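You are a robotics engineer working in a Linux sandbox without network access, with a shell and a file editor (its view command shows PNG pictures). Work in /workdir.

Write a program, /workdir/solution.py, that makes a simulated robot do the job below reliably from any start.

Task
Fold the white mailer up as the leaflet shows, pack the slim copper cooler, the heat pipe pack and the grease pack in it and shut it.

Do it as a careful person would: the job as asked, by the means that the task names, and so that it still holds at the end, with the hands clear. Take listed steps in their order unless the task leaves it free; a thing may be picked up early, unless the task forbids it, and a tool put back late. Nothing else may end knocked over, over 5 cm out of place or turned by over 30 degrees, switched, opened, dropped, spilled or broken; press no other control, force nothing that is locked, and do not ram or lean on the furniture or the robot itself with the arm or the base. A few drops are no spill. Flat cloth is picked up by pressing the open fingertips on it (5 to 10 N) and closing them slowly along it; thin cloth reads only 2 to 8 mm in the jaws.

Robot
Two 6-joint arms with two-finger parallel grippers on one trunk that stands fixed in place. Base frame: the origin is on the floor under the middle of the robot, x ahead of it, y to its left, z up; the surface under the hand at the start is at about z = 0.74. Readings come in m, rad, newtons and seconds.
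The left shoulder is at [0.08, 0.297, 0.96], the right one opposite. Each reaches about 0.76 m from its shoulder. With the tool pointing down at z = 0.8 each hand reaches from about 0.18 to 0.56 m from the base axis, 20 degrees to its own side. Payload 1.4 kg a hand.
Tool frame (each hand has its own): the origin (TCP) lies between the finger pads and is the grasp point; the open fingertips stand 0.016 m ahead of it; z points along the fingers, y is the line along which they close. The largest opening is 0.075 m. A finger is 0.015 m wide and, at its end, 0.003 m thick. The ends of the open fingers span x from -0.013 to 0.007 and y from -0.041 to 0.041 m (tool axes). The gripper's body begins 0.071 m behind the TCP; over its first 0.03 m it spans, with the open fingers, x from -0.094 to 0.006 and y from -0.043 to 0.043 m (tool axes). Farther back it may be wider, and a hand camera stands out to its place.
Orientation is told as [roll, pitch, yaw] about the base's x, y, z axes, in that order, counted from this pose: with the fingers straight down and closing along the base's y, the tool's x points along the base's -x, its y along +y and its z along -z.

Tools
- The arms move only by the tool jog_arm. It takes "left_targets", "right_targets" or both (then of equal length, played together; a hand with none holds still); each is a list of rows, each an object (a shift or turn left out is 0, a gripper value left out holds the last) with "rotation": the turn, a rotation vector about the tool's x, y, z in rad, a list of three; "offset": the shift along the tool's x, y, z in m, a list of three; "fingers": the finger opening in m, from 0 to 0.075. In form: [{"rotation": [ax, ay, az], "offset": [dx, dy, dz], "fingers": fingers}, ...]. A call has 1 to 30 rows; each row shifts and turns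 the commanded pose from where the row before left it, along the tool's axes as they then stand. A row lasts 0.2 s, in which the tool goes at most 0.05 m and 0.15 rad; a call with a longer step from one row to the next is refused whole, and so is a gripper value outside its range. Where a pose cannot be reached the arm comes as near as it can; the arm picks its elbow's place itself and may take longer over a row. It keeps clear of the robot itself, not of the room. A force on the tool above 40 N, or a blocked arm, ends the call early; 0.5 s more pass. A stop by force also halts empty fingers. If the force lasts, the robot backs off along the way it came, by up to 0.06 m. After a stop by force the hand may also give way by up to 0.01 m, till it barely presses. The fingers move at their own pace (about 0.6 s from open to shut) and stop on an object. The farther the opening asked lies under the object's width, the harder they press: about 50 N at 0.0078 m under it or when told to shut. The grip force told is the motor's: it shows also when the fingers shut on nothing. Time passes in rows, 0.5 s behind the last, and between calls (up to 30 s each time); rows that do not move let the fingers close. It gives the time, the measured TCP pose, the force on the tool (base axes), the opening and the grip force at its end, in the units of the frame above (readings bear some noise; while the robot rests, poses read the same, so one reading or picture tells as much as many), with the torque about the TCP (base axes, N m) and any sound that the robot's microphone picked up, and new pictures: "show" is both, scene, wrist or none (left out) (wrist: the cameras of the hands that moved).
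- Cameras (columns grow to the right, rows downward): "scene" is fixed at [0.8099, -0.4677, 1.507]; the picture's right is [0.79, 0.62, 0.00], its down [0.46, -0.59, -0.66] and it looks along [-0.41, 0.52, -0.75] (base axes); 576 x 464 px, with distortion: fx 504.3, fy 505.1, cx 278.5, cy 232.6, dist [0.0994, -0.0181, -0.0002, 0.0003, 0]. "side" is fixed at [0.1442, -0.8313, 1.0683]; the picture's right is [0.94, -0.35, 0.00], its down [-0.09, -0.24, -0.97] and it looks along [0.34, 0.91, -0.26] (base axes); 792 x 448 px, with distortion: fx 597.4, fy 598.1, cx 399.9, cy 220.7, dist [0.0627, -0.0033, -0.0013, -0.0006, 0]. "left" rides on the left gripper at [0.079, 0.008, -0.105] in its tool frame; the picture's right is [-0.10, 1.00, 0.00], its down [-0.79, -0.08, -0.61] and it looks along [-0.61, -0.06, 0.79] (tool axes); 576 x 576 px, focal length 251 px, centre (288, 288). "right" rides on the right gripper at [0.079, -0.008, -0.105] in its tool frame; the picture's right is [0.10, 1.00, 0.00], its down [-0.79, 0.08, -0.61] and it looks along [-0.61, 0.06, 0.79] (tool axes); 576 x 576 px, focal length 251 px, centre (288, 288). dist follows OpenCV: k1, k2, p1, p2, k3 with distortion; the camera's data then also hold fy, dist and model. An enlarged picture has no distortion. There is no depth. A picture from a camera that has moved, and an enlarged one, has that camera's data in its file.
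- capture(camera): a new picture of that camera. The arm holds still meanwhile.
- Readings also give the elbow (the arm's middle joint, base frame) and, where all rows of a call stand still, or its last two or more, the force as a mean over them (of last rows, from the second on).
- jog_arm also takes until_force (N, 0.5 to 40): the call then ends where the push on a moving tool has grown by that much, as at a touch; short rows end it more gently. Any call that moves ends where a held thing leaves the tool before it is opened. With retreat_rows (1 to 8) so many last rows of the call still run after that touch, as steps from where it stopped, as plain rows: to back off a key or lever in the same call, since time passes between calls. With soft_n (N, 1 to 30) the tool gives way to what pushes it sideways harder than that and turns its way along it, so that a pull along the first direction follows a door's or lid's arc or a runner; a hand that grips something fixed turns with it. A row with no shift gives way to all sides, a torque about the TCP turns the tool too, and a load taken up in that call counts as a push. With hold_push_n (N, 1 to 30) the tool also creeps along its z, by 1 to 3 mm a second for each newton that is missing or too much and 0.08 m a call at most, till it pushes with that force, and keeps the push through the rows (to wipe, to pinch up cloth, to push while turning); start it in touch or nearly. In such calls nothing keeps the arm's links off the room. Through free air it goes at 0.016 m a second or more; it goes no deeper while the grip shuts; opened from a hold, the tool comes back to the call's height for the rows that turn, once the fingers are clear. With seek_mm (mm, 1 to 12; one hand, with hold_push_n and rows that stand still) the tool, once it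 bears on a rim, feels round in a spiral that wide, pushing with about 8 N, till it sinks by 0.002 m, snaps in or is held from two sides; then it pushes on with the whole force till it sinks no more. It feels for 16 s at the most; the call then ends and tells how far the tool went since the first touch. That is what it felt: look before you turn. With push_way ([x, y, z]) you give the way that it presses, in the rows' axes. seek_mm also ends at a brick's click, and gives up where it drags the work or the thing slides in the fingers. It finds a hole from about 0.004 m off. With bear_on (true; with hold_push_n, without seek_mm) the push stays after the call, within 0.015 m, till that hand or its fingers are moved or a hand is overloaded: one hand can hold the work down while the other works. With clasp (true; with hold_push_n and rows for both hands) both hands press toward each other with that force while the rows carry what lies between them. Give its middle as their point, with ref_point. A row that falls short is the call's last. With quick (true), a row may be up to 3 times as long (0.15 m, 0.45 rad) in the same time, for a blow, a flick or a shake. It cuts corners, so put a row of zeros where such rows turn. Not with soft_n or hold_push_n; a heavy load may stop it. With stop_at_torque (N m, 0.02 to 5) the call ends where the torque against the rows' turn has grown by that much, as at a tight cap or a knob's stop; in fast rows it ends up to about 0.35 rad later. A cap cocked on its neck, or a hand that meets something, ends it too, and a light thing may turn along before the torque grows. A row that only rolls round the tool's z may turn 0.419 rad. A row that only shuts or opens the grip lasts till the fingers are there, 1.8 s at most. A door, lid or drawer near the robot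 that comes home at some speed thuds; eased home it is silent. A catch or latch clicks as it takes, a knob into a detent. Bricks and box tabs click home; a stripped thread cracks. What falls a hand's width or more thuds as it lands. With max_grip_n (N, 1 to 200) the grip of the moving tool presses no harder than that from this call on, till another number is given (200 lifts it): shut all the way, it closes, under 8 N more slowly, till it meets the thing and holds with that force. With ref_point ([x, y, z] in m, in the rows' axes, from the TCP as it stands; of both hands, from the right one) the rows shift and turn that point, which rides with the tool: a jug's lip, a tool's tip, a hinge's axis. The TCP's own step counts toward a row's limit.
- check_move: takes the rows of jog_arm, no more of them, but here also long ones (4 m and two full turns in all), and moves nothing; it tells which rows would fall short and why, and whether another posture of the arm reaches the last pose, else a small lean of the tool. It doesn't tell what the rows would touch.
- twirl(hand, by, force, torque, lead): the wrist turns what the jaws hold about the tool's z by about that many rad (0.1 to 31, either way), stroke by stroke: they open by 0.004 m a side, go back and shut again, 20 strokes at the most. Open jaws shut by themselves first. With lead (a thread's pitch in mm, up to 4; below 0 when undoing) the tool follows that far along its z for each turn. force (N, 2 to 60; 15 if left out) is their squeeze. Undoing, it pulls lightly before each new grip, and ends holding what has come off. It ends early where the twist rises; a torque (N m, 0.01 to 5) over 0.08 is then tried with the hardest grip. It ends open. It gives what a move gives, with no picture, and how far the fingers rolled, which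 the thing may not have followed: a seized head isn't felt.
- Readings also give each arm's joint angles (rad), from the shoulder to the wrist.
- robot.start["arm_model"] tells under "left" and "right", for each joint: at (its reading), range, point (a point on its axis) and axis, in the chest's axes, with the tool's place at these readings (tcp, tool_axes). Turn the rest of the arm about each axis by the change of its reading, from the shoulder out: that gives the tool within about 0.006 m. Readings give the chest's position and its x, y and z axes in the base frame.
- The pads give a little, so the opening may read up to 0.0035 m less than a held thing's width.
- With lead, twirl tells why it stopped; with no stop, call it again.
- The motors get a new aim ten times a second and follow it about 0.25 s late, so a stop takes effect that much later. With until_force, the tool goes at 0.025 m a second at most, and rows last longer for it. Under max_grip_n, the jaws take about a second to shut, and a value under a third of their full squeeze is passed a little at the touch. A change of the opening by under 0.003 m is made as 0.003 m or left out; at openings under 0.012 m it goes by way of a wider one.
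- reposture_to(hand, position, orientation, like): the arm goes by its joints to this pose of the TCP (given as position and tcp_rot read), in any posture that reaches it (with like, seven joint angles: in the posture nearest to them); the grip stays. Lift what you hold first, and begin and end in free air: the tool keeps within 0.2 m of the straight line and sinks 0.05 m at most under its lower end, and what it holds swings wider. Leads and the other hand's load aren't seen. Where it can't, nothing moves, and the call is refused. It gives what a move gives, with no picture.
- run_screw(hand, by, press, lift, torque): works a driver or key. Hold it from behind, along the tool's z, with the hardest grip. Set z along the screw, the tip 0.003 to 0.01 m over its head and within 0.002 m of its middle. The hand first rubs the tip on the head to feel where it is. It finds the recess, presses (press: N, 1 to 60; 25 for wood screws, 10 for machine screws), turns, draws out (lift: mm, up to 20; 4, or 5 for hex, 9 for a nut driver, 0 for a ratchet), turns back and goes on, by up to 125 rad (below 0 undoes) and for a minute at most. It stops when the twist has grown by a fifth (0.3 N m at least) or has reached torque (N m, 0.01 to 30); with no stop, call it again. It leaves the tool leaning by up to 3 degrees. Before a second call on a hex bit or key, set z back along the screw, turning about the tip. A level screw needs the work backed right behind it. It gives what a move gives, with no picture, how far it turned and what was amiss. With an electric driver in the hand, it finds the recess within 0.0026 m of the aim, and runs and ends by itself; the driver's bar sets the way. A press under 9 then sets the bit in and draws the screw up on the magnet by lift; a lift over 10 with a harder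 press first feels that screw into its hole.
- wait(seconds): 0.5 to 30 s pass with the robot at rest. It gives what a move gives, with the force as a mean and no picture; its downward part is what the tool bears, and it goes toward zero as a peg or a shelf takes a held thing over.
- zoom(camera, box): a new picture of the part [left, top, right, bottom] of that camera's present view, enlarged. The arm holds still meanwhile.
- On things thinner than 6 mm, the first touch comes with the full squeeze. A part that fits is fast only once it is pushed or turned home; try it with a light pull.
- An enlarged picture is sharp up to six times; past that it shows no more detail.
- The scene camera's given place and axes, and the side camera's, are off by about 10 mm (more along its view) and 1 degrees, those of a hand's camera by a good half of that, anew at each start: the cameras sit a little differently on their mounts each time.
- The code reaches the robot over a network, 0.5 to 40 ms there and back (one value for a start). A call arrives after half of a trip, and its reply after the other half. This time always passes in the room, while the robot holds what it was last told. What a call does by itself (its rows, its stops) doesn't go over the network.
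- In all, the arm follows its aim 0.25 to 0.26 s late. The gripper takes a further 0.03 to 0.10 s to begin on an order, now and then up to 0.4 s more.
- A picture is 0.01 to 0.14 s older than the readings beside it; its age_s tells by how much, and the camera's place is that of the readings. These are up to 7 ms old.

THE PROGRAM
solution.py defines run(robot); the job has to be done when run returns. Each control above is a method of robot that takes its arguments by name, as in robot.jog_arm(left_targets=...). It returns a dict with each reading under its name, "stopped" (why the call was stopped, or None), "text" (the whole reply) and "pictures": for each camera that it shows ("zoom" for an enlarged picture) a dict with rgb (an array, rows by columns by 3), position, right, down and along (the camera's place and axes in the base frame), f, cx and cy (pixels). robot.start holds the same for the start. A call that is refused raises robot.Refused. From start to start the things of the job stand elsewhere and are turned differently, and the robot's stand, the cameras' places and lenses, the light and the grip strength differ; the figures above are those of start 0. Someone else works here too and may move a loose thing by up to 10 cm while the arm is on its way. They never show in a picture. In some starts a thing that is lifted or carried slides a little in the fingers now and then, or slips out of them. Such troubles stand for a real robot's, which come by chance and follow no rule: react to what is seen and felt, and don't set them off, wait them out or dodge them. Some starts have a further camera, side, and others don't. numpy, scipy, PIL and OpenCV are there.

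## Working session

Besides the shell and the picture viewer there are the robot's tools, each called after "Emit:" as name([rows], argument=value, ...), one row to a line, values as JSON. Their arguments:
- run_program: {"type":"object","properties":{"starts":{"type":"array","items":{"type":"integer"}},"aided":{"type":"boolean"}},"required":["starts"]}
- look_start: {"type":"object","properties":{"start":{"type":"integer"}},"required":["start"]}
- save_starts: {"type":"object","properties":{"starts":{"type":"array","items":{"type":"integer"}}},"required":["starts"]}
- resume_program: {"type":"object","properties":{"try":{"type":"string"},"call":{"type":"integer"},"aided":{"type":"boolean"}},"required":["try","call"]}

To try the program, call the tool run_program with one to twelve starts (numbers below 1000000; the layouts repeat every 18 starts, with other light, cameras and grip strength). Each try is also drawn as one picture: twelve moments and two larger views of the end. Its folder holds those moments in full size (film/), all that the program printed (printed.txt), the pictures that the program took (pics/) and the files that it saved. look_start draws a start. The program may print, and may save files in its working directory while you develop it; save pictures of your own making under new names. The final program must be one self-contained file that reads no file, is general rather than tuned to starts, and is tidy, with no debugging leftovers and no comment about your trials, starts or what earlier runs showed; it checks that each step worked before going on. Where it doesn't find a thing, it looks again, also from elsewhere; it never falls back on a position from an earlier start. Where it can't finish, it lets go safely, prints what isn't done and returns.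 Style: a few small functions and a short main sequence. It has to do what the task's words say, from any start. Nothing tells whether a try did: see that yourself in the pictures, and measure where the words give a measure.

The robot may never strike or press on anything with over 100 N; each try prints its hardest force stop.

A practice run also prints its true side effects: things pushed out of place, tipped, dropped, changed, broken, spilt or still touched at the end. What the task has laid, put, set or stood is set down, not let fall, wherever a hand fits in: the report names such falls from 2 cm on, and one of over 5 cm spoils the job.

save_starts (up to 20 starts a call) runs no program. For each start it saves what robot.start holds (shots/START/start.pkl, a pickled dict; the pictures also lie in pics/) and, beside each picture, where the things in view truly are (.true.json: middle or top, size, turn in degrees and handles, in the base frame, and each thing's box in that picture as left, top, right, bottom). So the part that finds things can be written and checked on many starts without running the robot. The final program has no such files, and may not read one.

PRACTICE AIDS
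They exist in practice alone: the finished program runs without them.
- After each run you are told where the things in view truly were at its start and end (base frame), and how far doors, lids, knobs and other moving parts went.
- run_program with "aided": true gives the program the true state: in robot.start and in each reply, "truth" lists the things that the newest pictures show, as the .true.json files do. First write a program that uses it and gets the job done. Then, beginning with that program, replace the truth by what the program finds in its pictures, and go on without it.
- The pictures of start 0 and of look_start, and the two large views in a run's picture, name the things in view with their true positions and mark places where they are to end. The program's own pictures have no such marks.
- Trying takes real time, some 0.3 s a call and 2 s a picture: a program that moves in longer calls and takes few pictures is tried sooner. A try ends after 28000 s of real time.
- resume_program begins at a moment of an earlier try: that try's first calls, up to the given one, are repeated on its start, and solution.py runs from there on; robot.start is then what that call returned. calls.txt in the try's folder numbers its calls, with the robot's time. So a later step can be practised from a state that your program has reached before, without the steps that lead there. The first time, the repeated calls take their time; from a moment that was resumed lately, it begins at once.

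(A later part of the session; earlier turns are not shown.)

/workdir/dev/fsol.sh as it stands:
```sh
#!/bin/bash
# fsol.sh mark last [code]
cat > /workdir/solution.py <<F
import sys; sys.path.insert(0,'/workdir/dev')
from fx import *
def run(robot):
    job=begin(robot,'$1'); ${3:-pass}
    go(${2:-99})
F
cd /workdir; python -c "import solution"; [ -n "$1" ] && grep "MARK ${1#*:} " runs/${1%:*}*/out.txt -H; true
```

Emit:
run_program(starts=[1008,1009,1010,1011,1012,1013,1014,1015,1016])

```text
start 1008: the program ran to its end; ended at 1182 s after 1212 calls; force stops 0; side effects: none; picture: runs/115_start1008/film.png
truly, at the start (base frame, m): white mailer middle [0.306, 0.029, 0.741], turned -98.0 degrees; slim copper cooler middle [0.273, 0.392, 0.748], turned -38.0 degrees; white mailer inside top [0.31, 0.028, 0.743], turned -98.0 degrees; heat pipe pack middle [0.433, -0.296, 0.748], turned 123.0 degrees; grease pack middle [0.486, 0.25, 0.748], turned -15.0 degrees; white mailer right outer wall middle [0.287, -0.097, 0.741], turned to -0.0 degrees (shut 90.0, open 0.0); white mailer right front ear middle [0.201, -0.072, 0.741], turned to -0.0 degrees (shut 90.0, open 0.0); white mailer front wall middle [0.217, 0.042, 0.741], turned to 0.0 degrees (shut 90.0, open 0.0); white mailer right wall top middle [0.282, -0.134, 0.741], turned to 0.0 degrees (shut 90.0, open 0.0); white mailer right back ear middle [0.377, -0.098, 0.741], turned to 0.0 degrees (shut 90.0, open 0.0); white mailer back wall middle [0.396, 0.015, 0.741], turned to -0.0 degrees (shut 90.0, open 0.0); white mailer left inner wall middle [0.335, 0.228, 0.741], turned to 0.0 degrees (shut 90.0, open 0.0); white mailer right inner wall middle [0.277, -0.171, 0.741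], turned to 0.0 degrees (shut 90.0, open 0.0); white mailer left wall top middle [0.33, 0.192, 0.741], turned to 0.0 degrees (shut 90.0, open 0.0); white mailer left outer wall middle [0.325, 0.155, 0.741], turned to -0.0 degrees (shut 90.0, open 0.0); white mailer left front ear middle [0.235, 0.156, 0.741], turned to -0.0 degrees (shut 90.0, open 0.0)
truly, at the end (base frame, m): white mailer middle [0.362, -0.001, 0.741], turned -91.0 degrees; slim copper cooler middle [0.356, -0.004, 0.751], turned -92.0 degrees; white mailer inside top [0.366, -0.001, 0.743], turned -91.0 degrees; heat pipe pack middle [0.352, -0.004, 0.767], turned -91.0 degrees; grease pack middle [0.349, 0.0, 0.783], turned -92.0 degrees; white mailer right wall top middle [0.359, -0.091, 0.809], turned to 92.9 degrees (shut 90.0, open 0.0); white mailer left wall top middle [0.364, 0.089, 0.809], turned to 93.0 degrees (shut 90.0, open 0.0); white mailer right lid wing middle [0.361, -0.084, 0.782], turned to 89.1 degrees (shut 90.0, open 0.0); white mailer right front ear middle [0.327, -0.091, 0.774], turned to 89.5 degrees (shut 90.0, open 0.0); white mailer left front ear middle [0.332, 0.09, 0.774], turned to 89.5 degrees (shut 90.0, open 0.0); white mailer left lid wing middle [0.365, 0.08, 0.782], turned to 91.3 degrees (shut 90.0, open 0.0); white mailer right outer wall middle [0.359, -0.095, 0.776], turned to 89.6 degrees (shut 90.0, open 0.0); white mailer left outer wall middle [0.364, 0.092, 0.776], turned to 89.6 degrees (shut 90.0, open 0.0); white mailer right inner wall middle [0.359, -0.088, 0.776], turned to 86.5 degrees (shut 90.0, open 0.0); white mailer left inner wall middle [0.364, 0.085, 0.776], turned to 86.3 degrees (shut 90.0, open 0.0); white mailer right back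 ear middle [0.39, -0.092, 0.774], turned to 89.5 degrees (shut 90.0, open 0.0)
truly, parts that move: white mailer right outer wall turns from 90 (shut) to 0 (open) degrees: -0 at the start, -0.1 to 90.4 on the way, 89.6 at the end; white mailer right front ear turns from 90 (shut) to 0 (open) degrees: -0 at the start, -68.4 to 149.3 on the way, 89.5 at the end; white mailer front wall turns from 90 (shut) to 0 (open) degrees: 0 at the start, 0 to 158.2 on the way, 89.4 at the end; white mailer right wall top turns from 90 (shut) to 0 (open) degrees: 0 at the start, 0 to 98.9 on the way, 92.9 at the end; white mailer right back ear turns from 90 (shut) to 0 (open) degrees: 0 at the start, 0 to 158.6 on the way, 89.5 at the end; white mailer back wall turns from 90 (shut) to 0 (open) degrees: -0 at the start, -0.1 to 90.9 on the way, 90.9 at the end; white mailer left inner wall turns from 90 (shut) to 0 (open) degrees: 0 at the start, 0 to 110.3 on the way, 86.3 at the end; white mailer right inner wall turns from 90 (shut) to 0 (open) degrees: 0 at the start, 0 to 110.3 on the way, 86.5 at the end

start 1009: the program ran to its end; ended at 948 s after 937 calls; force stops 1, the hardest at 40 N; side effects: none; picture: runs/115_start1009/film.png
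truly, at the start (base frame, m): white mailer middle [0.445, 0.072, 0.741], turned -66.0 degrees; slim copper cooler middle [0.456, 0.494, 0.748], turned 56.0 degrees; white mailer inside top [0.449, 0.073, 0.743], turned -66.0 degrees; heat pipe pack middle [0.628, -0.268, 0.748], turned 1.0 degrees; grease pack middle [0.463, 0.38, 0.748], turned 34.0 degrees; white mailer left inner wall middle [0.363, 0.256, 0.741], turned to 0.0 degrees (shut 90.0, open 0.0); white mailer left wall top middle [0.378, 0.222, 0.741], turned to 0.0 degrees (shut 90.0, open 0.0); white mailer front wall middle [0.363, 0.035, 0.741], turned to 0.0 degrees (shut 90.0, open 0.0); white mailer left outer wall middle [0.393, 0.188, 0.741], turned to -0.0 degrees (shut 90.0, open 0.0); white mailer left front ear middle [0.317, 0.14, 0.741], turned to -0.0 degrees (shut 90.0, open 0.0); white mailer right front ear middle [0.411, -0.07, 0.741], turned to -0.0 degrees (shut 90.0, open 0.0); white mailer left back ear middle [0.48, 0.213, 0.741], turned to 0.0 degrees (shut 90.0, open 0.0); white mailer right outer wall middle [0.497, -0.045, 0.741], turned to -0.0 degrees (shut 90.0, open 0.0); white mailer right wall top middle [0.513, -0.079, 0.741], turned to 0.0 degrees (shut 90.0, open 0.0); white mailer left lid wing middle [0.565, 0.243, 0.741], turned to 0.0 degrees (shut 90.0, open 0.0); white mailer back wall middle [0.528, 0.109, 0.741], turned to -0.0 degrees (shut 90.0, open 0.0)
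truly, at the end (base frame, m): white mailer middle [0.4, 0.058, 0.741], turned -73.0 degrees; slim copper cooler middle [0.392, 0.065, 0.751], turned -73.0 degrees; white mailer inside top [0.404, 0.06, 0.743], turned -73.0 degrees; heat pipe pack middle [0.628, -0.268, 0.748], turned 1.0 degrees; grease pack middle [0.463, 0.38, 0.748], turned 34.0 degrees; white mailer left lid wing middle [0.446, 0.171, 0.865], turned to 61.5 degrees (shut 90.0, open 0.0); white mailer left wall top middle [0.373, 0.145, 0.809], turned to 93.3 degrees (shut 90.0, open 0.0); white mailer left outer wall middle [0.372, 0.148, 0.776], turned to 89.6 degrees (shut 90.0, open 0.0); white mailer left front ear middle [0.343, 0.135, 0.774], turned to 89.5 degrees (shut 90.0, open 0.0); white mailer left inner wall middle [0.374, 0.141, 0.776], turned to 86.1 degrees (shut 90.0, open 0.0); white mailer left back ear middle [0.404, 0.154, 0.775], turned to 89.5 degrees (shut 90.0, open 0.0); white mailer tuck flap middle [0.518, 0.095, 0.921], turned to 56.0 degrees (shut 90.0, open 0.0); white mailer lid middle [0.49, 0.086, 0.85], turned to -40.9 degrees (shut 90.0, open 0.0); white mailer front wall middle [0.345, 0.042, 0.775], turned to 89.3 degrees (shut 90.0, open 0.0); white mailer back wall middle [0.454, 0.075, 0.776], turned to 89.0 degrees (shut 90.0, open 0.0); white mailer right wall top middle [0.426, -0.028, 0.809], turned to 93.0 degrees (shut 90.0, open 0.0)
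truly, parts that move: white mailer left inner wall turns from 90 (shut) to 0 (open) degrees: 0 at the start, 0 to 110.7 on the way, 86.1 at the end; white mailer left wall top turns from 90 (shut) to 0 (open) degrees: 0 at the start, -0.1 to 99.3 on the way, 93.3 at the end; white mailer front wall turns from 90 (shut) to 0 (open) degrees: 0 at the start, 0 to 158.1 on the way, 89.3 at the end; white mailer left outer wall turns from 90 (shut) to 0 (open) degrees: -0 at the start, -0.1 to 90.4 on the way, 89.6 at the end; white mailer left front ear turns from 90 (shut) to 0 (open) degrees: -0 at the start, -68.3 to 147.2 on the way, 89.5 at the end; white mailer right front ear turns from 90 (shut) to 0 (open) degrees: -0 at the start, -68.3 to 149.1 on the way, 89.5 at the end; white mailer left back ear turns from 90 (shut) to 0 (open) degrees: 0 at the start, 0 to 159.1 on the way, 89.5 at the end; white mailer right outer wall turns from 90 (shut) to 0 (open) degrees: -0 at the start, -0.1 to 90.4 on the way, 89.6 at the end
Gave up: stopped in row 2 (left hand): the force on the tool passed its limit at 40 N (the readings are from after the stop); the commanded pose is now the measured one. Not done: pack the slim copper cooler, pack the heat pipe pack, pack the grease pack, shut the lid.

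start 1010: the program ran to its end; ended at 1307 s after 1343 calls; force stops 0; side effects: none; picture: runs/115_start1010/film.png
truly, at the start (base frame, m): white mailer middle [0.361, 0.12, 0.741], turned -117.0 degrees; slim copper cooler middle [0.249, 0.358, 0.748], turned -173.0 degrees; white mailer inside top [0.365, 0.118, 0.743], turned -117.0 degrees; heat pipe pack middle [0.463, -0.206, 0.748], turned -147.0 degrees; grease pack middle [0.441, 0.445, 0.748], turned -70.0 degrees; white mailer right wall top middle [0.287, -0.027, 0.741], turned to 0.0 degrees (shut 90.0, open 0.0); white mailer right outer wall middle [0.304, 0.006, 0.741], turned to -0.0 degrees (shut 90.0, open 0.0); white mailer right inner wall middle [0.271, -0.06, 0.741], turned to 0.0 degrees (shut 90.0, open 0.0); white mailer right front ear middle [0.23, 0.057, 0.741], turned to -0.0 degrees (shut 90.0, open 0.0); white mailer left front ear middle [0.333, 0.263, 0.741], turned to -0.0 degrees (shut 90.0, open 0.0); white mailer right back ear middle [0.389, -0.023, 0.741], turned to 0.0 degrees (shut 90.0, open 0.0); white mailer front wall middle [0.28, 0.16, 0.741], turned to 0.0 degrees (shut 90.0, open 0.0); white mailer left outer wall middle [0.418, 0.234, 0.741], turned to -0.0 degrees (shut 90.0, open 0.0); white mailer left wall top middle [0.435, 0.267, 0.741], turned to 0.0 degrees (shut 90.0, open 0.0); white mailer back wall middle [0.442, 0.079, 0.741], turned to -0.0 degrees (shut 90.0, open 0.0); white mailer left inner wall middle [0.451, 0.3, 0.741], turned to 0.0 degrees (shut 90.0, open 0.0)
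truly, at the end (base frame, m): white mailer middle [0.381, 0.009, 0.741], turned -91.0 degrees; slim copper cooler middle [0.376, 0.014, 0.751], turned 89.0 degrees; white mailer inside top [0.385, 0.009, 0.743], turned -91.0 degrees; heat pipe pack middle [0.369, 0.003, 0.767], turned -91.0 degrees; grease pack middle [0.369, 0.015, 0.783], turned 89.0 degrees; white mailer left wall top middle [0.382, 0.099, 0.809], turned to 92.8 degrees (shut 90.0, open 0.0); white mailer right wall top middle [0.38, -0.081, 0.809], turned to 93.1 degrees (shut 90.0, open 0.0); white mailer left front ear middle [0.35, 0.099, 0.774], turned to 89.5 degrees (shut 90.0, open 0.0); white mailer left lid wing middle [0.383, 0.091, 0.782], turned to 90.8 degrees (shut 90.0, open 0.0); white mailer right lid wing middle [0.381, -0.073, 0.782], turned to 89.4 degrees (shut 90.0, open 0.0); white mailer right front ear middle [0.348, -0.081, 0.774], turned to 89.5 degrees (shut 90.0, open 0.0); white mailer right outer wall middle [0.38, -0.085, 0.776], turned to 89.6 degrees (shut 90.0, open 0.0); white mailer left outer wall middle [0.382, 0.102, 0.776], turned to 89.6 degrees (shut 90.0, open 0.0); white mailer left inner wall middle [0.382, 0.095, 0.776], turned to 86.6 degrees (shut 90.0, open 0.0); white mailer right inner wall middle [0.38, -0.077, 0.776], turned to 86.3 degrees (shut 90.0, open 0.0); white mailer lid middle [0.381, 0.009, 0.807], turned to 91.5 degrees (shut 90.0, open 0.0)
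truly, parts that move: white mailer right wall top turns from 90 (shut) to 0 (open) degrees: 0 at the start, -0.2 to 99.1 on the way, 93.1 at the end; white mailer right outer wall turns from 90 (shut) to 0 (open) degrees: -0 at the start, -0.1 to 90.4 on the way, 89.6 at the end; white mailer right inner wall turns from 90 (shut) to 0 (open) degrees: 0 at the start, 0 to 110.5 on the way, 86.3 at the end; white mailer right front ear turns from 90 (shut) to 0 (open) degrees: -0 at the start, -64.8 to 149.5 on the way, 89.5 at the end; white mailer left front ear turns from 90 (shut) to 0 (open) degrees: -0 at the start, -64.8 to 149.6 on the way, 89.5 at the end; white mailer right back ear turns from 90 (shut) to 0 (open) degrees: 0 at the start, 0 to 156.6 on the way, 89.5 at the end; white mailer front wall turns from 90 (shut) to 0 (open) degrees: 0 at the start, 0 to 157.1 on the way, 89.4 at the end; white mailer left outer wall turns from 90 (shut) to 0 (open) degrees: -0 at the start, -0.1 to 90.4 on the way, 89.6 at the end

start 1011: the program ran to its end; ended at 212 s after 284 calls; force stops 0; side effects: none; picture: runs/115_start1011/film.png
truly, at the start (base frame, m): white mailer middle [0.456, -0.01, 0.741], turned -116.0 degrees; slim copper cooler middle [0.63, 0.434, 0.748], turned 148.0 degrees; white mailer inside top [0.46, -0.012, 0.743], turned -116.0 degrees; heat pipe pack middle [0.641, -0.262, 0.748], turned -97.0 degrees; grease pack middle [0.441, 0.235, 0.748], turned -49.0 degrees; white mailer right inner wall middle [0.368, -0.192, 0.741], turned to 0.0 degrees (shut 90.0, open 0.0); white mailer right wall top middle [0.384, -0.158, 0.741], turned to 0.0 degrees (shut 90.0, open 0.0); white mailer right back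 ear middle [0.486, -0.153, 0.741], turned to 0.0 degrees (shut 90.0, open 0.0); white mailer right outer wall middle [0.401, -0.125, 0.741], turned to -0.0 degrees (shut 90.0, open 0.0); white mailer right lid wing middle [0.571, -0.185, 0.741], turned to 0.0 degrees (shut 90.0, open 0.0)
truly, at the end (base frame, m): white mailer middle [0.528, 0.009, 0.741], turned -131.0 degrees; slim copper cooler middle [0.63, 0.434, 0.748], turned 148.0 degrees; white mailer inside top [0.531, 0.006, 0.743], turned -131.0 degrees; heat pipe pack middle [0.639, -0.273, 0.748], turned -99.0 degrees; grease pack middle [0.602, 0.246, 0.748], turned -44.0 degrees; white mailer right inner wall middle [0.394, -0.142, 0.742], turned to -0.0 degrees (shut 90.0, open 0.0); white mailer right wall top middle [0.419, -0.115, 0.742], turned to -0.0 degrees (shut 90.0, open 0.0); white mailer left front ear middle [0.537, 0.154, 0.742], turned to 0.0 degrees (shut 90.0, open 0.0); white mailer right outer wall middle [0.443, -0.087, 0.742], turned to 0.0 degrees (shut 90.0, open 0.0); white mailer right back ear middle [0.518, -0.136, 0.742], turned to 0.0 degrees (shut 90.0, open 0.0); white mailer front wall middle [0.46, 0.069, 0.742], turned to 0.0 degrees (shut 90.0, open 0.0); white mailer right lid wing middle [0.591, -0.19, 0.742], turned to 0.0 degrees (shut 90.0, open 0.0)
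truly, parts that move: white mailer right inner wall turns from 90 (shut) to 0 (open) degrees: 0 at the start, 0 to 0 on the way, -0 at the end; white mailer right wall top turns from 90 (shut) to 0 (open) degrees: 0 at the start, 0 to 0 on the way, -0 at the end; white mailer right back ear turns from 90 (shut) to 0 (open) degrees: 0 at the start, 0 to 0 on the way, 0 at the end; white mailer right outer wall turns from 90 (shut) to 0 (open) degrees: -0 at the start, -0 to -0 on the way, 0 at the end; white mailer right lid wing turns from 90 (shut) to 0 (open) degrees: 0 at the start, 0 to 0 on the way, 0 at the end; white mailer right front ear turns from 90 (shut) to 0 (open) degrees: -0 at the start, -0 to -0 on the way, 0 at the end; white mailer front wall turns from 90 (shut) to 0 (open) degrees: 0 at the start, 0 to 0 on the way, 0 at the end; white mailer left front ear turns from 90 (shut) to 0 (open) degrees: -0 at the start, -0 to -0 on the way, 0 at the end
Gave up: the grease pack could not be picked up. Not done: bring the blank within reach, fold the right back ear, fold the left back ear, loosen the right side, loosen the left side, fold the front wall, fold the right front ear, fold the left front ear, set the front wall upright, fold the back wall and the right side, fold the left side, fold the right wing, fold the left wing, fold the flap, pack the slim copper cooler, pack the heat pipe pack, pack the grease pack, shut the lid.

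start 1012: the program ran to its end; ended at 1095 s after 1112 calls; force stops 0; side effects: none; picture: runs/115_start1012/film.png
truly, at the start (base frame, m): white mailer middle [0.359, 0.013, 0.741], turned -90.0 degrees; slim copper cooler middle [0.464, 0.322, 0.748], turned 128.0 degrees; white mailer inside top [0.363, 0.013, 0.743], turned -90.0 degrees; heat pipe pack middle [0.448, -0.297, 0.748], turned -32.0 degrees; grease pack middle [0.633, 0.233, 0.748], turned -173.0 degrees; white mailer right outer wall middle [0.358, -0.115, 0.741], turned to -0.0 degrees (shut 90.0, open 0.0); white mailer right front ear middle [0.269, -0.101, 0.741], turned to -0.0 degrees (shut 90.0, open 0.0); white mailer right wall top middle [0.358, -0.152, 0.741], turned to 0.0 degrees (shut 90.0, open 0.0); white mailer right inner wall middle [0.358, -0.189, 0.741], turned to 0.0 degrees (shut 90.0, open 0.0); white mailer left inner wall middle [0.361, 0.215, 0.741], turned to 0.0 degrees (shut 90.0, open 0.0); white mailer left wall top middle [0.361, 0.178, 0.741], turned to 0.0 degrees (shut 90.0, open 0.0); white mailer right back ear middle [0.448, -0.103, 0.741], turned to 0.0 degrees (shut 90.0, open 0.0); white mailer front wall middle [0.269, 0.014, 0.741], turned to 0.0 degrees (shut 90.0, open 0.0); white mailer left outer wall middle [0.361, 0.14, 0.741], turned to -0.0 degrees (shut 90.0, open 0.0); white mailer left front ear middle [0.271, 0.129, 0.741], turned to -0.0 degrees (shut 90.0, open 0.0); white mailer left back ear middle [0.45, 0.127, 0.741], turned to 0.0 degrees (shut 90.0, open 0.0)
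truly, at the end (base frame, m): white mailer middle [0.378, 0.007, 0.741], turned -90.0 degrees; slim copper cooler middle [0.375, 0.007, 0.751], turned 89.0 degrees; white mailer inside top [0.382, 0.007, 0.743], turned -90.0 degrees; heat pipe pack middle [0.368, 0.007, 0.767], turned 90.0 degrees; grease pack middle [0.366, 0.014, 0.783], turned 90.0 degrees; white mailer left wall top middle [0.379, 0.097, 0.809], turned to 93.0 degrees (shut 90.0, open 0.0); white mailer right wall top middle [0.378, -0.083, 0.809], turned to 92.8 degrees (shut 90.0, open 0.0); white mailer left lid wing middle [0.38, 0.089, 0.782], turned to 91.4 degrees (shut 90.0, open 0.0); white mailer left front ear middle [0.347, 0.098, 0.774], turned to 89.5 degrees (shut 90.0, open 0.0); white mailer left outer wall middle [0.379, 0.101, 0.776], turned to 89.6 degrees (shut 90.0, open 0.0); white mailer left inner wall middle [0.379, 0.094, 0.776], turned to 86.4 degrees (shut 90.0, open 0.0); white mailer right lid wing middle [0.379, -0.075, 0.782], turned to 89.9 degrees (shut 90.0, open 0.0); white mailer right front ear middle [0.346, -0.083, 0.774], turned to 89.5 degrees (shut 90.0, open 0.0); white mailer right outer wall middle [0.378, -0.086, 0.776], turned to 89.6 degrees (shut 90.0, open 0.0); white mailer lid middle [0.379, 0.007, 0.807], turned to 91.5 degrees (shut 90.0, open 0.0); white mailer right inner wall middle [0.378, -0.079, 0.776], turned to 86.5 degrees (shut 90.0, open 0.0)
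truly, parts that move: white mailer right outer wall turns from 90 (shut) to 0 (open) degrees: -0 at the start, -0.2 to 90.4 on the way, 89.6 at the end; white mailer right front ear turns from 90 (shut) to 0 (open) degrees: -0 at the start, -68 to 152.3 on the way, 89.5 at the end; white mailer right wall top turns from 90 (shut) to 0 (open) degrees: 0 at the start, 0 to 98 on the way, 92.8 at the end; white mailer right inner wall turns from 90 (shut) to 0 (open) degrees: 0 at the start, 0 to 110.5 on the way, 86.5 at the end; white mailer left inner wall turns from 90 (shut) to 0 (open) degrees: 0 at the start, 0 to 110.6 on the way, 86.4 at the end; white mailer left wall top turns from 90 (shut) to 0 (open) degrees: 0 at the start, -0.1 to 98.4 on the way, 93 at the end; white mailer right back ear turns from 90 (shut) to 0 (open) degrees: 0 at the start, 0 to 157.2 on the way, 89.5 at the end; white mailer front wall turns from 90 (shut) to 0 (open) degrees: 0 at the start, 0 to 158.1 on the way, 89.4 at the end

start 1013: the program ran to its end; ended at 1071 s after 1081 calls; force stops 0; side effects: none; picture: runs/115_start1013/film.png
truly, at the start (base frame, m): white mailer middle [0.392, 0.032, 0.741], turned -93.0 degrees; slim copper cooler middle [0.448, 0.376, 0.748], turned 29.0 degrees; white mailer inside top [0.396, 0.032, 0.743], turned -93.0 degrees; heat pipe pack middle [0.497, -0.26, 0.748], turned 36.0 degrees; grease pack middle [0.65, 0.385, 0.748], turned -63.0 degrees; white mailer right front ear middle [0.297, -0.079, 0.741], turned to -0.0 degrees (shut 90.0, open 0.0); white mailer front wall middle [0.301, 0.036, 0.741], turned to 0.0 degrees (shut 90.0, open 0.0); white mailer right outer wall middle [0.385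, -0.095, 0.741], turned to -0.0 degrees (shut 90.0, open 0.0); white mailer left inner wall middle [0.401, 0.233, 0.741], turned to 0.0 degrees (shut 90.0, open 0.0); white mailer left front ear middle [0.308, 0.151, 0.741], turned to -0.0 degrees (shut 90.0, open 0.0); white mailer right wall top middle [0.384, -0.133, 0.741], turned to 0.0 degrees (shut 90.0, open 0.0); white mailer left wall top middle [0.4, 0.197, 0.741], turned to 0.0 degrees (shut 90.0, open 0.0); white mailer right inner wall middle [0.382, -0.169, 0.741], turned to 0.0 degrees (shut 90.0, open 0.0); white mailer left outer wall middle [0.398, 0.159, 0.741], turned to -0.0 degrees (shut 90.0, open 0.0); white mailer right back ear middle [0.475, -0.087, 0.741], turned to 0.0 degrees (shut 90.0, open 0.0); white mailer left back ear middle [0.486, 0.143, 0.741], turned to 0.0 degrees (shut 90.0, open 0.0)
truly, at the end (base frame, m): white mailer middle [0.367, -0.006, 0.741], turned -95.0 degrees; slim copper cooler middle [0.363, -0.005, 0.751], turned -95.0 degrees; white mailer inside top [0.37, -0.006, 0.743], turned -95.0 degrees; heat pipe pack middle [0.355, -0.004, 0.767], turned 85.0 degrees; grease pack middle [0.357, -0.004, 0.783], turned -95.0 degrees; white mailer left wall top middle [0.374, 0.084, 0.809], turned to 93.0 degrees (shut 90.0, open 0.0); white mailer right wall top middle [0.359, -0.096, 0.809], turned to 93.3 degrees (shut 90.0, open 0.0); white mailer left front ear middle [0.342, 0.086, 0.774], turned to 89.5 degrees (shut 90.0, open 0.0); white mailer left lid wing middle [0.375, 0.075, 0.782], turned to 92.2 degrees (shut 90.0, open 0.0); white mailer left outer wall middle [0.374, 0.087, 0.776], turned to 89.6 degrees (shut 90.0, open 0.0); white mailer left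 inner wall middle [0.373, 0.08, 0.776], turned to 86.4 degrees (shut 90.0, open 0.0); white mailer right lid wing middle [0.362, -0.088, 0.782], turned to 89.3 degrees (shut 90.0, open 0.0); white mailer right front ear middle [0.328, -0.093, 0.774], turned to 89.5 degrees (shut 90.0, open 0.0); white mailer right outer wall middle [0.359, -0.099, 0.776], turned to 89.6 degrees (shut 90.0, open 0.0); white mailer right inner wall middle [0.36, -0.092, 0.776], turned to 86.1 degrees (shut 90.0, open 0.0); white mailer lid middle [0.367, -0.006, 0.807], turned to 91.5 degrees (shut 90.0, open 0.0)
truly, parts that move: white mailer right front ear turns from 90 (shut) to 0 (open) degrees: -0 at the start, -69.9 to 150.2 on the way, 89.5 at the end; white mailer front wall turns from 90 (shut) to 0 (open) degrees: 0 at the start, 0 to 158.6 on the way, 89.4 at the end; white mailer right outer wall turns from 90 (shut) to 0 (open) degrees: -0 at the start, -0.1 to 90.4 on the way, 89.6 at the end; white mailer left inner wall turns from 90 (shut) to 0 (open) degrees: 0 at the start, 0 to 110.1 on the way, 86.4 at the end; white mailer left front ear turns from 90 (shut) to 0 (open) degrees: -0 at the start, -69.9 to 149.3 on the way, 89.5 at the end; white mailer right wall top turns from 90 (shut) to 0 (open) degrees: 0 at the start, -0.1 to 99.3 on the way, 93.3 at the end; white mailer left wall top turns from 90 (shut) to 0 (open) degrees: 0 at the start, -0.1 to 99.4 on the way, 93 at the end; white mailer right inner wall turns from 90 (shut) to 0 (open) degrees: 0 at the start, 0 to 109.7 on the way, 86.1 at the end

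start 1014: the program ran to its end; ended at 1069 s after 1073 calls; force stops 0; side effects: none; picture: runs/115_start1014/film.png
truly, at the start (base frame, m): white mailer middle [0.31, -0.023, 0.741], turned -90.0 degrees; slim copper cooler middle [0.554, 0.188, 0.748], turned -9.0 degrees; white mailer inside top [0.314, -0.023, 0.743], turned -90.0 degrees; heat pipe pack middle [0.398, -0.367, 0.748], turned 46.0 degrees; grease pack middle [0.473, 0.328, 0.748], turned 173.0 degrees; white mailer right outer wall middle [0.311, -0.15, 0.741], turned to -0.0 degrees (shut 90.0, open 0.0); white mailer right wall top middle [0.311, -0.188, 0.741], turned to 0.0 degrees (shut 90.0, open 0.0); white mailer right front ear middle [0.221, -0.138, 0.741], turned to -0.0 degrees (shut 90.0, open 0.0); white mailer right back ear middle [0.4, -0.138, 0.741], turned to 0.0 degrees (shut 90.0, open 0.0); white mailer right inner wall middle [0.311, -0.224, 0.741], turned to 0.0 degrees (shut 90.0, open 0.0); white mailer front wall middle [0.22, -0.023, 0.741], turned to 0.0 degrees (shut 90.0, open 0.0); white mailer back wall middle [0.401, -0.023, 0.741], turned to -0.0 degrees (shut 90.0, open 0.0); white mailer right lid wing middle [0.49, -0.13, 0.741], turned to 0.0 degrees (shut 90.0, open 0.0); white mailer lid middle [0.49, -0.022, 0.741], turned to -0.0 degrees (shut 90.0, open 0.0); white mailer left outer wall middle [0.31, 0.105, 0.741], turned to -0.0 degrees (shut 90.0, open 0.0); white mailer left front ear middle [0.221, 0.092, 0.741], turned to -0.0 degrees (shut 90.0, open 0.0)
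truly, at the end (base frame, m): white mailer middle [0.366, 0.0, 0.741], turned -88.0 degrees; slim copper cooler middle [0.362, -0.004, 0.751], turned -88.0 degrees; white mailer inside top [0.37, 0.0, 0.743], turned -88.0 degrees; heat pipe pack middle [0.355, -0.002, 0.767], turned 93.0 degrees; grease pack middle [0.351, -0.007, 0.783], turned 92.0 degrees; white mailer right wall top middle [0.369, -0.09, 0.809], turned to 93.0 degrees (shut 90.0, open 0.0); white mailer left wall top middle [0.363, 0.09, 0.809], turned to 93.1 degrees (shut 90.0, open 0.0); white mailer right lid wing middle [0.37, -0.082, 0.782], turned to 89.9 degrees (shut 90.0, open 0.0); white mailer right front ear middle [0.337, -0.091, 0.774], turned to 89.5 degrees (shut 90.0, open 0.0); white mailer left lid wing middle [0.365, 0.081, 0.782], turned to 91.4 degrees (shut 90.0, open 0.0); white mailer right outer wall middle [0.369, -0.093, 0.776], turned to 89.6 degrees (shut 90.0, open 0.0); white mailer left front ear middle [0.331, 0.089, 0.774], turned to 89.5 degrees (shut 90.0, open 0.0); white mailer right inner wall middle [0.368, -0.086, 0.776], turned to 86.4 degrees (shut 90.0, open 0.0); white mailer left outer wall middle [0.363, 0.093, 0.776], turned to 89.6 degrees (shut 90.0, open 0.0); white mailer left inner wall middle [0.363, 0.086, 0.776], turned to 86.3 degrees (shut 90.0, open 0.0); white mailer lid middle [0.366, 0.0, 0.807], turned to 91.5 degrees (shut 90.0, open 0.0)
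truly, parts that move: white mailer right outer wall turns from 90 (shut) to 0 (open) degrees: -0 at the start, -0.2 to 90.4 on the way, 89.6 at the end; white mailer right wall top turns from 90 (shut) to 0 (open) degrees: 0 at the start, -0.1 to 99.1 on the way, 93 at the end; white mailer right front ear turns from 90 (shut) to 0 (open) degrees: -0 at the start, -64.6 to 150.4 on the way, 89.5 at the end; white mailer right back ear turns from 90 (shut) to 0 (open) degrees: 0 at the start, 0 to 153.6 on the way, 89.5 at the end; white mailer right inner wall turns from 90 (shut) to 0 (open) degrees: 0 at the start, 0 to 109.5 on the way, 86.4 at the end; white mailer front wall turns from 90 (shut) to 0 (open) degrees: 0 at the start, 0 to 157 on the way, 89.4 at the end; white mailer back wall turns from 90 (shut) to 0 (open) degrees: -0 at the start, -0 to 90.9 on the way, 90.9 at the end; white mailer right lid wing turns from 90 (shut) to 0 (open) degrees: 0 at the start, 0 to 154.5 on the way, 89.9 at the end

start 1015: the program ran to its end; ended at 1190 s after 1209 calls; force stops 0; side effects: none; picture: runs/115_start1015/film.png
truly, at the start (base frame, m): white mailer middle [0.42, -0.009, 0.741], turned -144.0 degrees; slim copper cooler middle [0.383, 0.181, 0.748], turned 0.0 degrees; white mailer inside top [0.423, -0.012, 0.743], turned -144.0 degrees; heat pipe pack middle [0.46, -0.437, 0.748], turned -154.0 degrees; grease pack middle [0.464, 0.262, 0.748], turned -36.0 degrees; white mailer right outer wall middle [0.317, -0.084, 0.741], turned to -0.0 degrees (shut 90.0, open 0.0); white mailer right wall top middle [0.287, -0.106, 0.741], turned to 0.0 degrees (shut 90.0, open 0.0); white mailer right inner wall middle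 [0.257, -0.127, 0.741], turned to 0.0 degrees (shut 90.0, open 0.0); white mailer right back ear middle [0.379, -0.149, 0.741], turned to 0.0 degrees (shut 90.0, open 0.0); white mailer right front ear middle [0.275, -0.004, 0.741], turned to -0.0 degrees (shut 90.0, open 0.0); white mailer front wall middle [0.367, 0.064, 0.741], turned to 0.0 degrees (shut 90.0, open 0.0); white mailer back wall middle [0.473, -0.083, 0.741], turned to -0.0 degrees (shut 90.0, open 0.0); white mailer right lid wing middle [0.438, -0.217, 0.741], turned to 0.0 degrees (shut 90.0, open 0.0); white mailer left front ear middle [0.461, 0.131, 0.741], turned to -0.0 degrees (shut 90.0, open 0.0); white mailer lid middle [0.525, -0.155, 0.741], turned to -0.0 degrees (shut 90.0, open 0.0); white mailer left outer wall middle [0.524, 0.066, 0.741], turned to -0.0 degrees (shut 90.0, open 0.0)
truly, at the end (base frame, m): white mailer middle [0.357, 0.004, 0.741], turned -91.0 degrees; slim copper cooler middle [0.353, 0.005, 0.751], turned -91.0 degrees; white mailer inside top [0.361, 0.004, 0.743], turned -91.0 degrees; heat pipe pack middle [0.346, 0.0, 0.767], turned -91.0 degrees; grease pack middle [0.344, 0.009, 0.783], turned -92.0 degrees; white mailer right wall top middle [0.354, -0.086, 0.809], turned to 93.0 degrees (shut 90.0, open 0.0); white mailer left wall top middle [0.359, 0.094, 0.809], turned to 92.4 degrees (shut 90.0, open 0.0); white mailer right lid wing middle [0.356, -0.079, 0.782], turned to 89.1 degrees (shut 90.0, open 0.0); white mailer right front ear middle [0.323, -0.085, 0.774], turned to 89.5 degrees (shut 90.0, open 0.0); white mailer left front ear middle [0.327, 0.095, 0.774], turned to 89.5 degrees (shut 90.0, open 0.0); white mailer right outer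 wall middle [0.354, -0.09, 0.776], turned to 89.6 degrees (shut 90.0, open 0.0); white mailer left lid wing middle [0.36, 0.085, 0.782], turned to 91.1 degrees (shut 90.0, open 0.0); white mailer right inner wall middle [0.354, -0.082, 0.776], turned to 86.3 degrees (shut 90.0, open 0.0); white mailer left outer wall middle [0.359, 0.097, 0.776], turned to 89.6 degrees (shut 90.0, open 0.0); white mailer left inner wall middle [0.359, 0.09, 0.776], turned to 87.0 degrees (shut 90.0, open 0.0); white mailer right back ear middle [0.385, -0.087, 0.774], turned to 89.5 degrees (shut 90.0, open 0.0)
truly, parts that move: white mailer right outer wall turns from 90 (shut) to 0 (open) degrees: -0 at the start, -0.1 to 90.4 on the way, 89.6 at the end; white mailer right wall top turns from 90 (shut) to 0 (open) degrees: 0 at the start, -0.1 to 99.1 on the way, 93 at the end; white mailer right inner wall turns from 90 (shut) to 0 (open) degrees: 0 at the start, 0 to 111 on the way, 86.3 at the end; white mailer right back ear turns from 90 (shut) to 0 (open) degrees: 0 at the start, 0 to 160.1 on the way, 89.5 at the end; white mailer right front ear turns from 90 (shut) to 0 (open) degrees: -0 at the start, -69.2 to 148.3 on the way, 89.5 at the end; white mailer front wall turns from 90 (shut) to 0 (open) degrees: 0 at the start, 0 to 158.4 on the way, 89.4 at the end; white mailer back wall turns from 90 (shut) to 0 (open) degrees: -0 at the start, -0 to 91.1 on the way, 90.9 at the end; white mailer right lid wing turns from 90 (shut) to 0 (open) degrees: 0 at the start, 0 to 151.5 on the way, 89.1 at the end

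start 1016: the program ran to its end; ended at 1368 s after 1346 calls; force stops 0; side effects: none; picture: runs/115_start1016/film.png
truly, at the start (base frame, m): white mailer middle [0.442, -0.104, 0.741], turned -73.0 degrees; slim copper cooler middle [0.593, 0.163, 0.748], turned 162.0 degrees; white mailer inside top [0.446, -0.103, 0.743], turned -73.0 degrees; heat pipe pack middle [0.656, -0.367, 0.748], turned -22.0 degrees; grease pack middle [0.594, 0.268, 0.748], turned -129.0 degrees; white mailer front wall middle [0.356, -0.131, 0.741], turned to 0.0 degrees (shut 90.0, open 0.0); white mailer left front ear middle [0.322, -0.021, 0.741], turned to -0.0 degrees (shut 90.0, open 0.0); white mailer right front ear middle [0.391, -0.24, 0.741], turned to -0.0 degrees (shut 90.0, open 0.0); white mailer left outer wall middle [0.404, 0.018, 0.741], turned to -0.0 degrees (shut 90.0, open 0.0); white mailer right outer wall middle [0.48, -0.225, 0.741], turned to -0.0 degrees (shut 90.0, open 0.0); white mailer left wall top middle [0.392, 0.054, 0.741], turned to 0.0 degrees (shut 90.0, open 0.0); white mailer right wall top middle [0.491, -0.261, 0.741], turned to 0.0 degrees (shut 90.0, open 0.0); white mailer back wall middle [0.528, -0.077, 0.741], turned to -0.0 degrees (shut 90.0, open 0.0); white mailer left inner wall middle [0.381, 0.089, 0.741], turned to 0.0 degrees (shut 90.0, open 0.0); white mailer left back ear middle [0.492, 0.033, 0.741], turned to 0.0 degrees (shut 90.0, open 0.0); white mailer right inner wall middle [0.502, -0.296, 0.741], turned to 0.0 degrees (shut 90.0, open 0.0)
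truly, at the end (base frame, m): white mailer middle [0.496, 0.049, 0.741], turned -33.0 degrees; slim copper cooler middle [0.489, 0.044, 0.751], turned 146.0 degrees; white mailer inside top [0.498, 0.052, 0.743], turned -33.0 degrees; heat pipe pack middle [0.482, 0.028, 0.767], turned 148.0 degrees; grease pack middle [0.483, 0.033, 0.783], turned 147.0 degrees; white mailer left lid wing middle [0.428, 0.094, 0.833], turned to 91.2 degrees (shut 90.0, open 0.0); white mailer left wall top middle [0.421, 0.099, 0.809], turned to 93.4 degrees (shut 90.0, open 0.0); white mailer left back ear middle [0.438, 0.125, 0.774], turned to 89.5 degrees (shut 90.0, open 0.0); white mailer left outer wall middle [0.418, 0.101, 0.776], turned to 89.6 degrees (shut 90.0, open 0.0); white mailer left inner wall middle [0.424, 0.097, 0.776], turned to 86.0 degrees (shut 90.0, open 0.0); white mailer left front ear middle [0.404, 0.072, 0.774], turned to 89.5 degrees (shut 90.0, open 0.0); white mailer lid middle [0.506, 0.064, 0.85], turned to 42.1 degrees (shut 90.0, open 0.0); white mailer tuck flap middle [0.469, 0.009, 0.884], turned to 58.3 degrees (shut 90.0, open 0.0); white mailer back wall middle [0.527, 0.096, 0.776], turned to 90.6 degrees (shut 90.0, open 0.0)
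truly, parts that move: white mailer front wall turns from 90 (shut) to 0 (open) degrees: 0 at the start, 0 to 158.8 on the way, 89.5 at the end; white mailer left front ear turns from 90 (shut) to 0 (open) degrees: -0 at the start, -70.3 to 149 on the way, 89.5 at the end; white mailer right front ear turns from 90 (shut) to 0 (open) degrees: -0 at the start, -70.3 to 150.7 on the way, 89.5 at the end; white mailer left outer wall turns from 90 (shut) to 0 (open) degrees: -0 at the start, -0.1 to 90.4 on the way, 89.6 at the end; white mailer right outer wall turns from 90 (shut) to 0 (open) degrees: -0 at the start, -0 to 90.4 on the way, 89.6 at the end; white mailer left wall top turns from 90 (shut) to 0 (open) degrees: 0 at the start, -0.1 to 99.1 on the way, 93.4 at the end; white mailer right wall top turns from 90 (shut) to 0 (open) degrees: 0 at the start, -0.3 to 98.1 on the way, 92.8 at the end; white mailer back wall turns from 90 (shut) to 0 (open) degrees: -0 at the start, -0 to 90.6 on the way, 90.6 at the end
Gave up: the card would not stay folded. Not done: shut the lid.
```

```bash
cd /workdir/dev; ./fsol.sh "" 99 "S.verbose=True"; ls ../runs/115_start1009 ../runs/115_start1009/film; tail -32 ../runs/115_start1009/calls.txt | cut -c1-140
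```

```text
../runs/115_start1009:
calls.txt
film
film.png
pics
printed.txt
solution.py

../runs/115_start1009/film:
00_0s.png
01_39s.png
02_83s.png
03_109s.png
04_152s.png
05_228s.png
06_314s.png
07_438s.png
08_600s.png
09_702s.png
10_822s.png
11_948s.png
906 919.1 s check_move
907 920.4 s jog_arm
908 920.4 s check_move
909 921.1 s jog_arm
910 921.1 s check_move
911 923.1 s jog_arm
912 923.1 s check_move
913 924.6 s jog_arm
914 924.6 s check_move
915 929.7 s jog_arm
916 929.8 s check_move
917 932.1 s jog_arm
918 932.1 s check_move
919 933.2 s jog_arm
920 933.2 s check_move
921 935.1 s jog_arm
922 935.1 s check_move
923 936.3 s jog_arm
924 936.3 s check_move
925 937.3 s jog_arm
926 937.3 s check_move
927 938.0 s jog_arm
928 938.1 s check_move
929 939.4 s jog_arm
930 939.4 s check_move
931 941.3 s jog_arm
932 941.3 s check_move
933 942.6 s jog_arm
934 942.7 s check_move
935 944.6 s jog_arm
936 944.6 s check_move
937 948.1 s jog_arm
```

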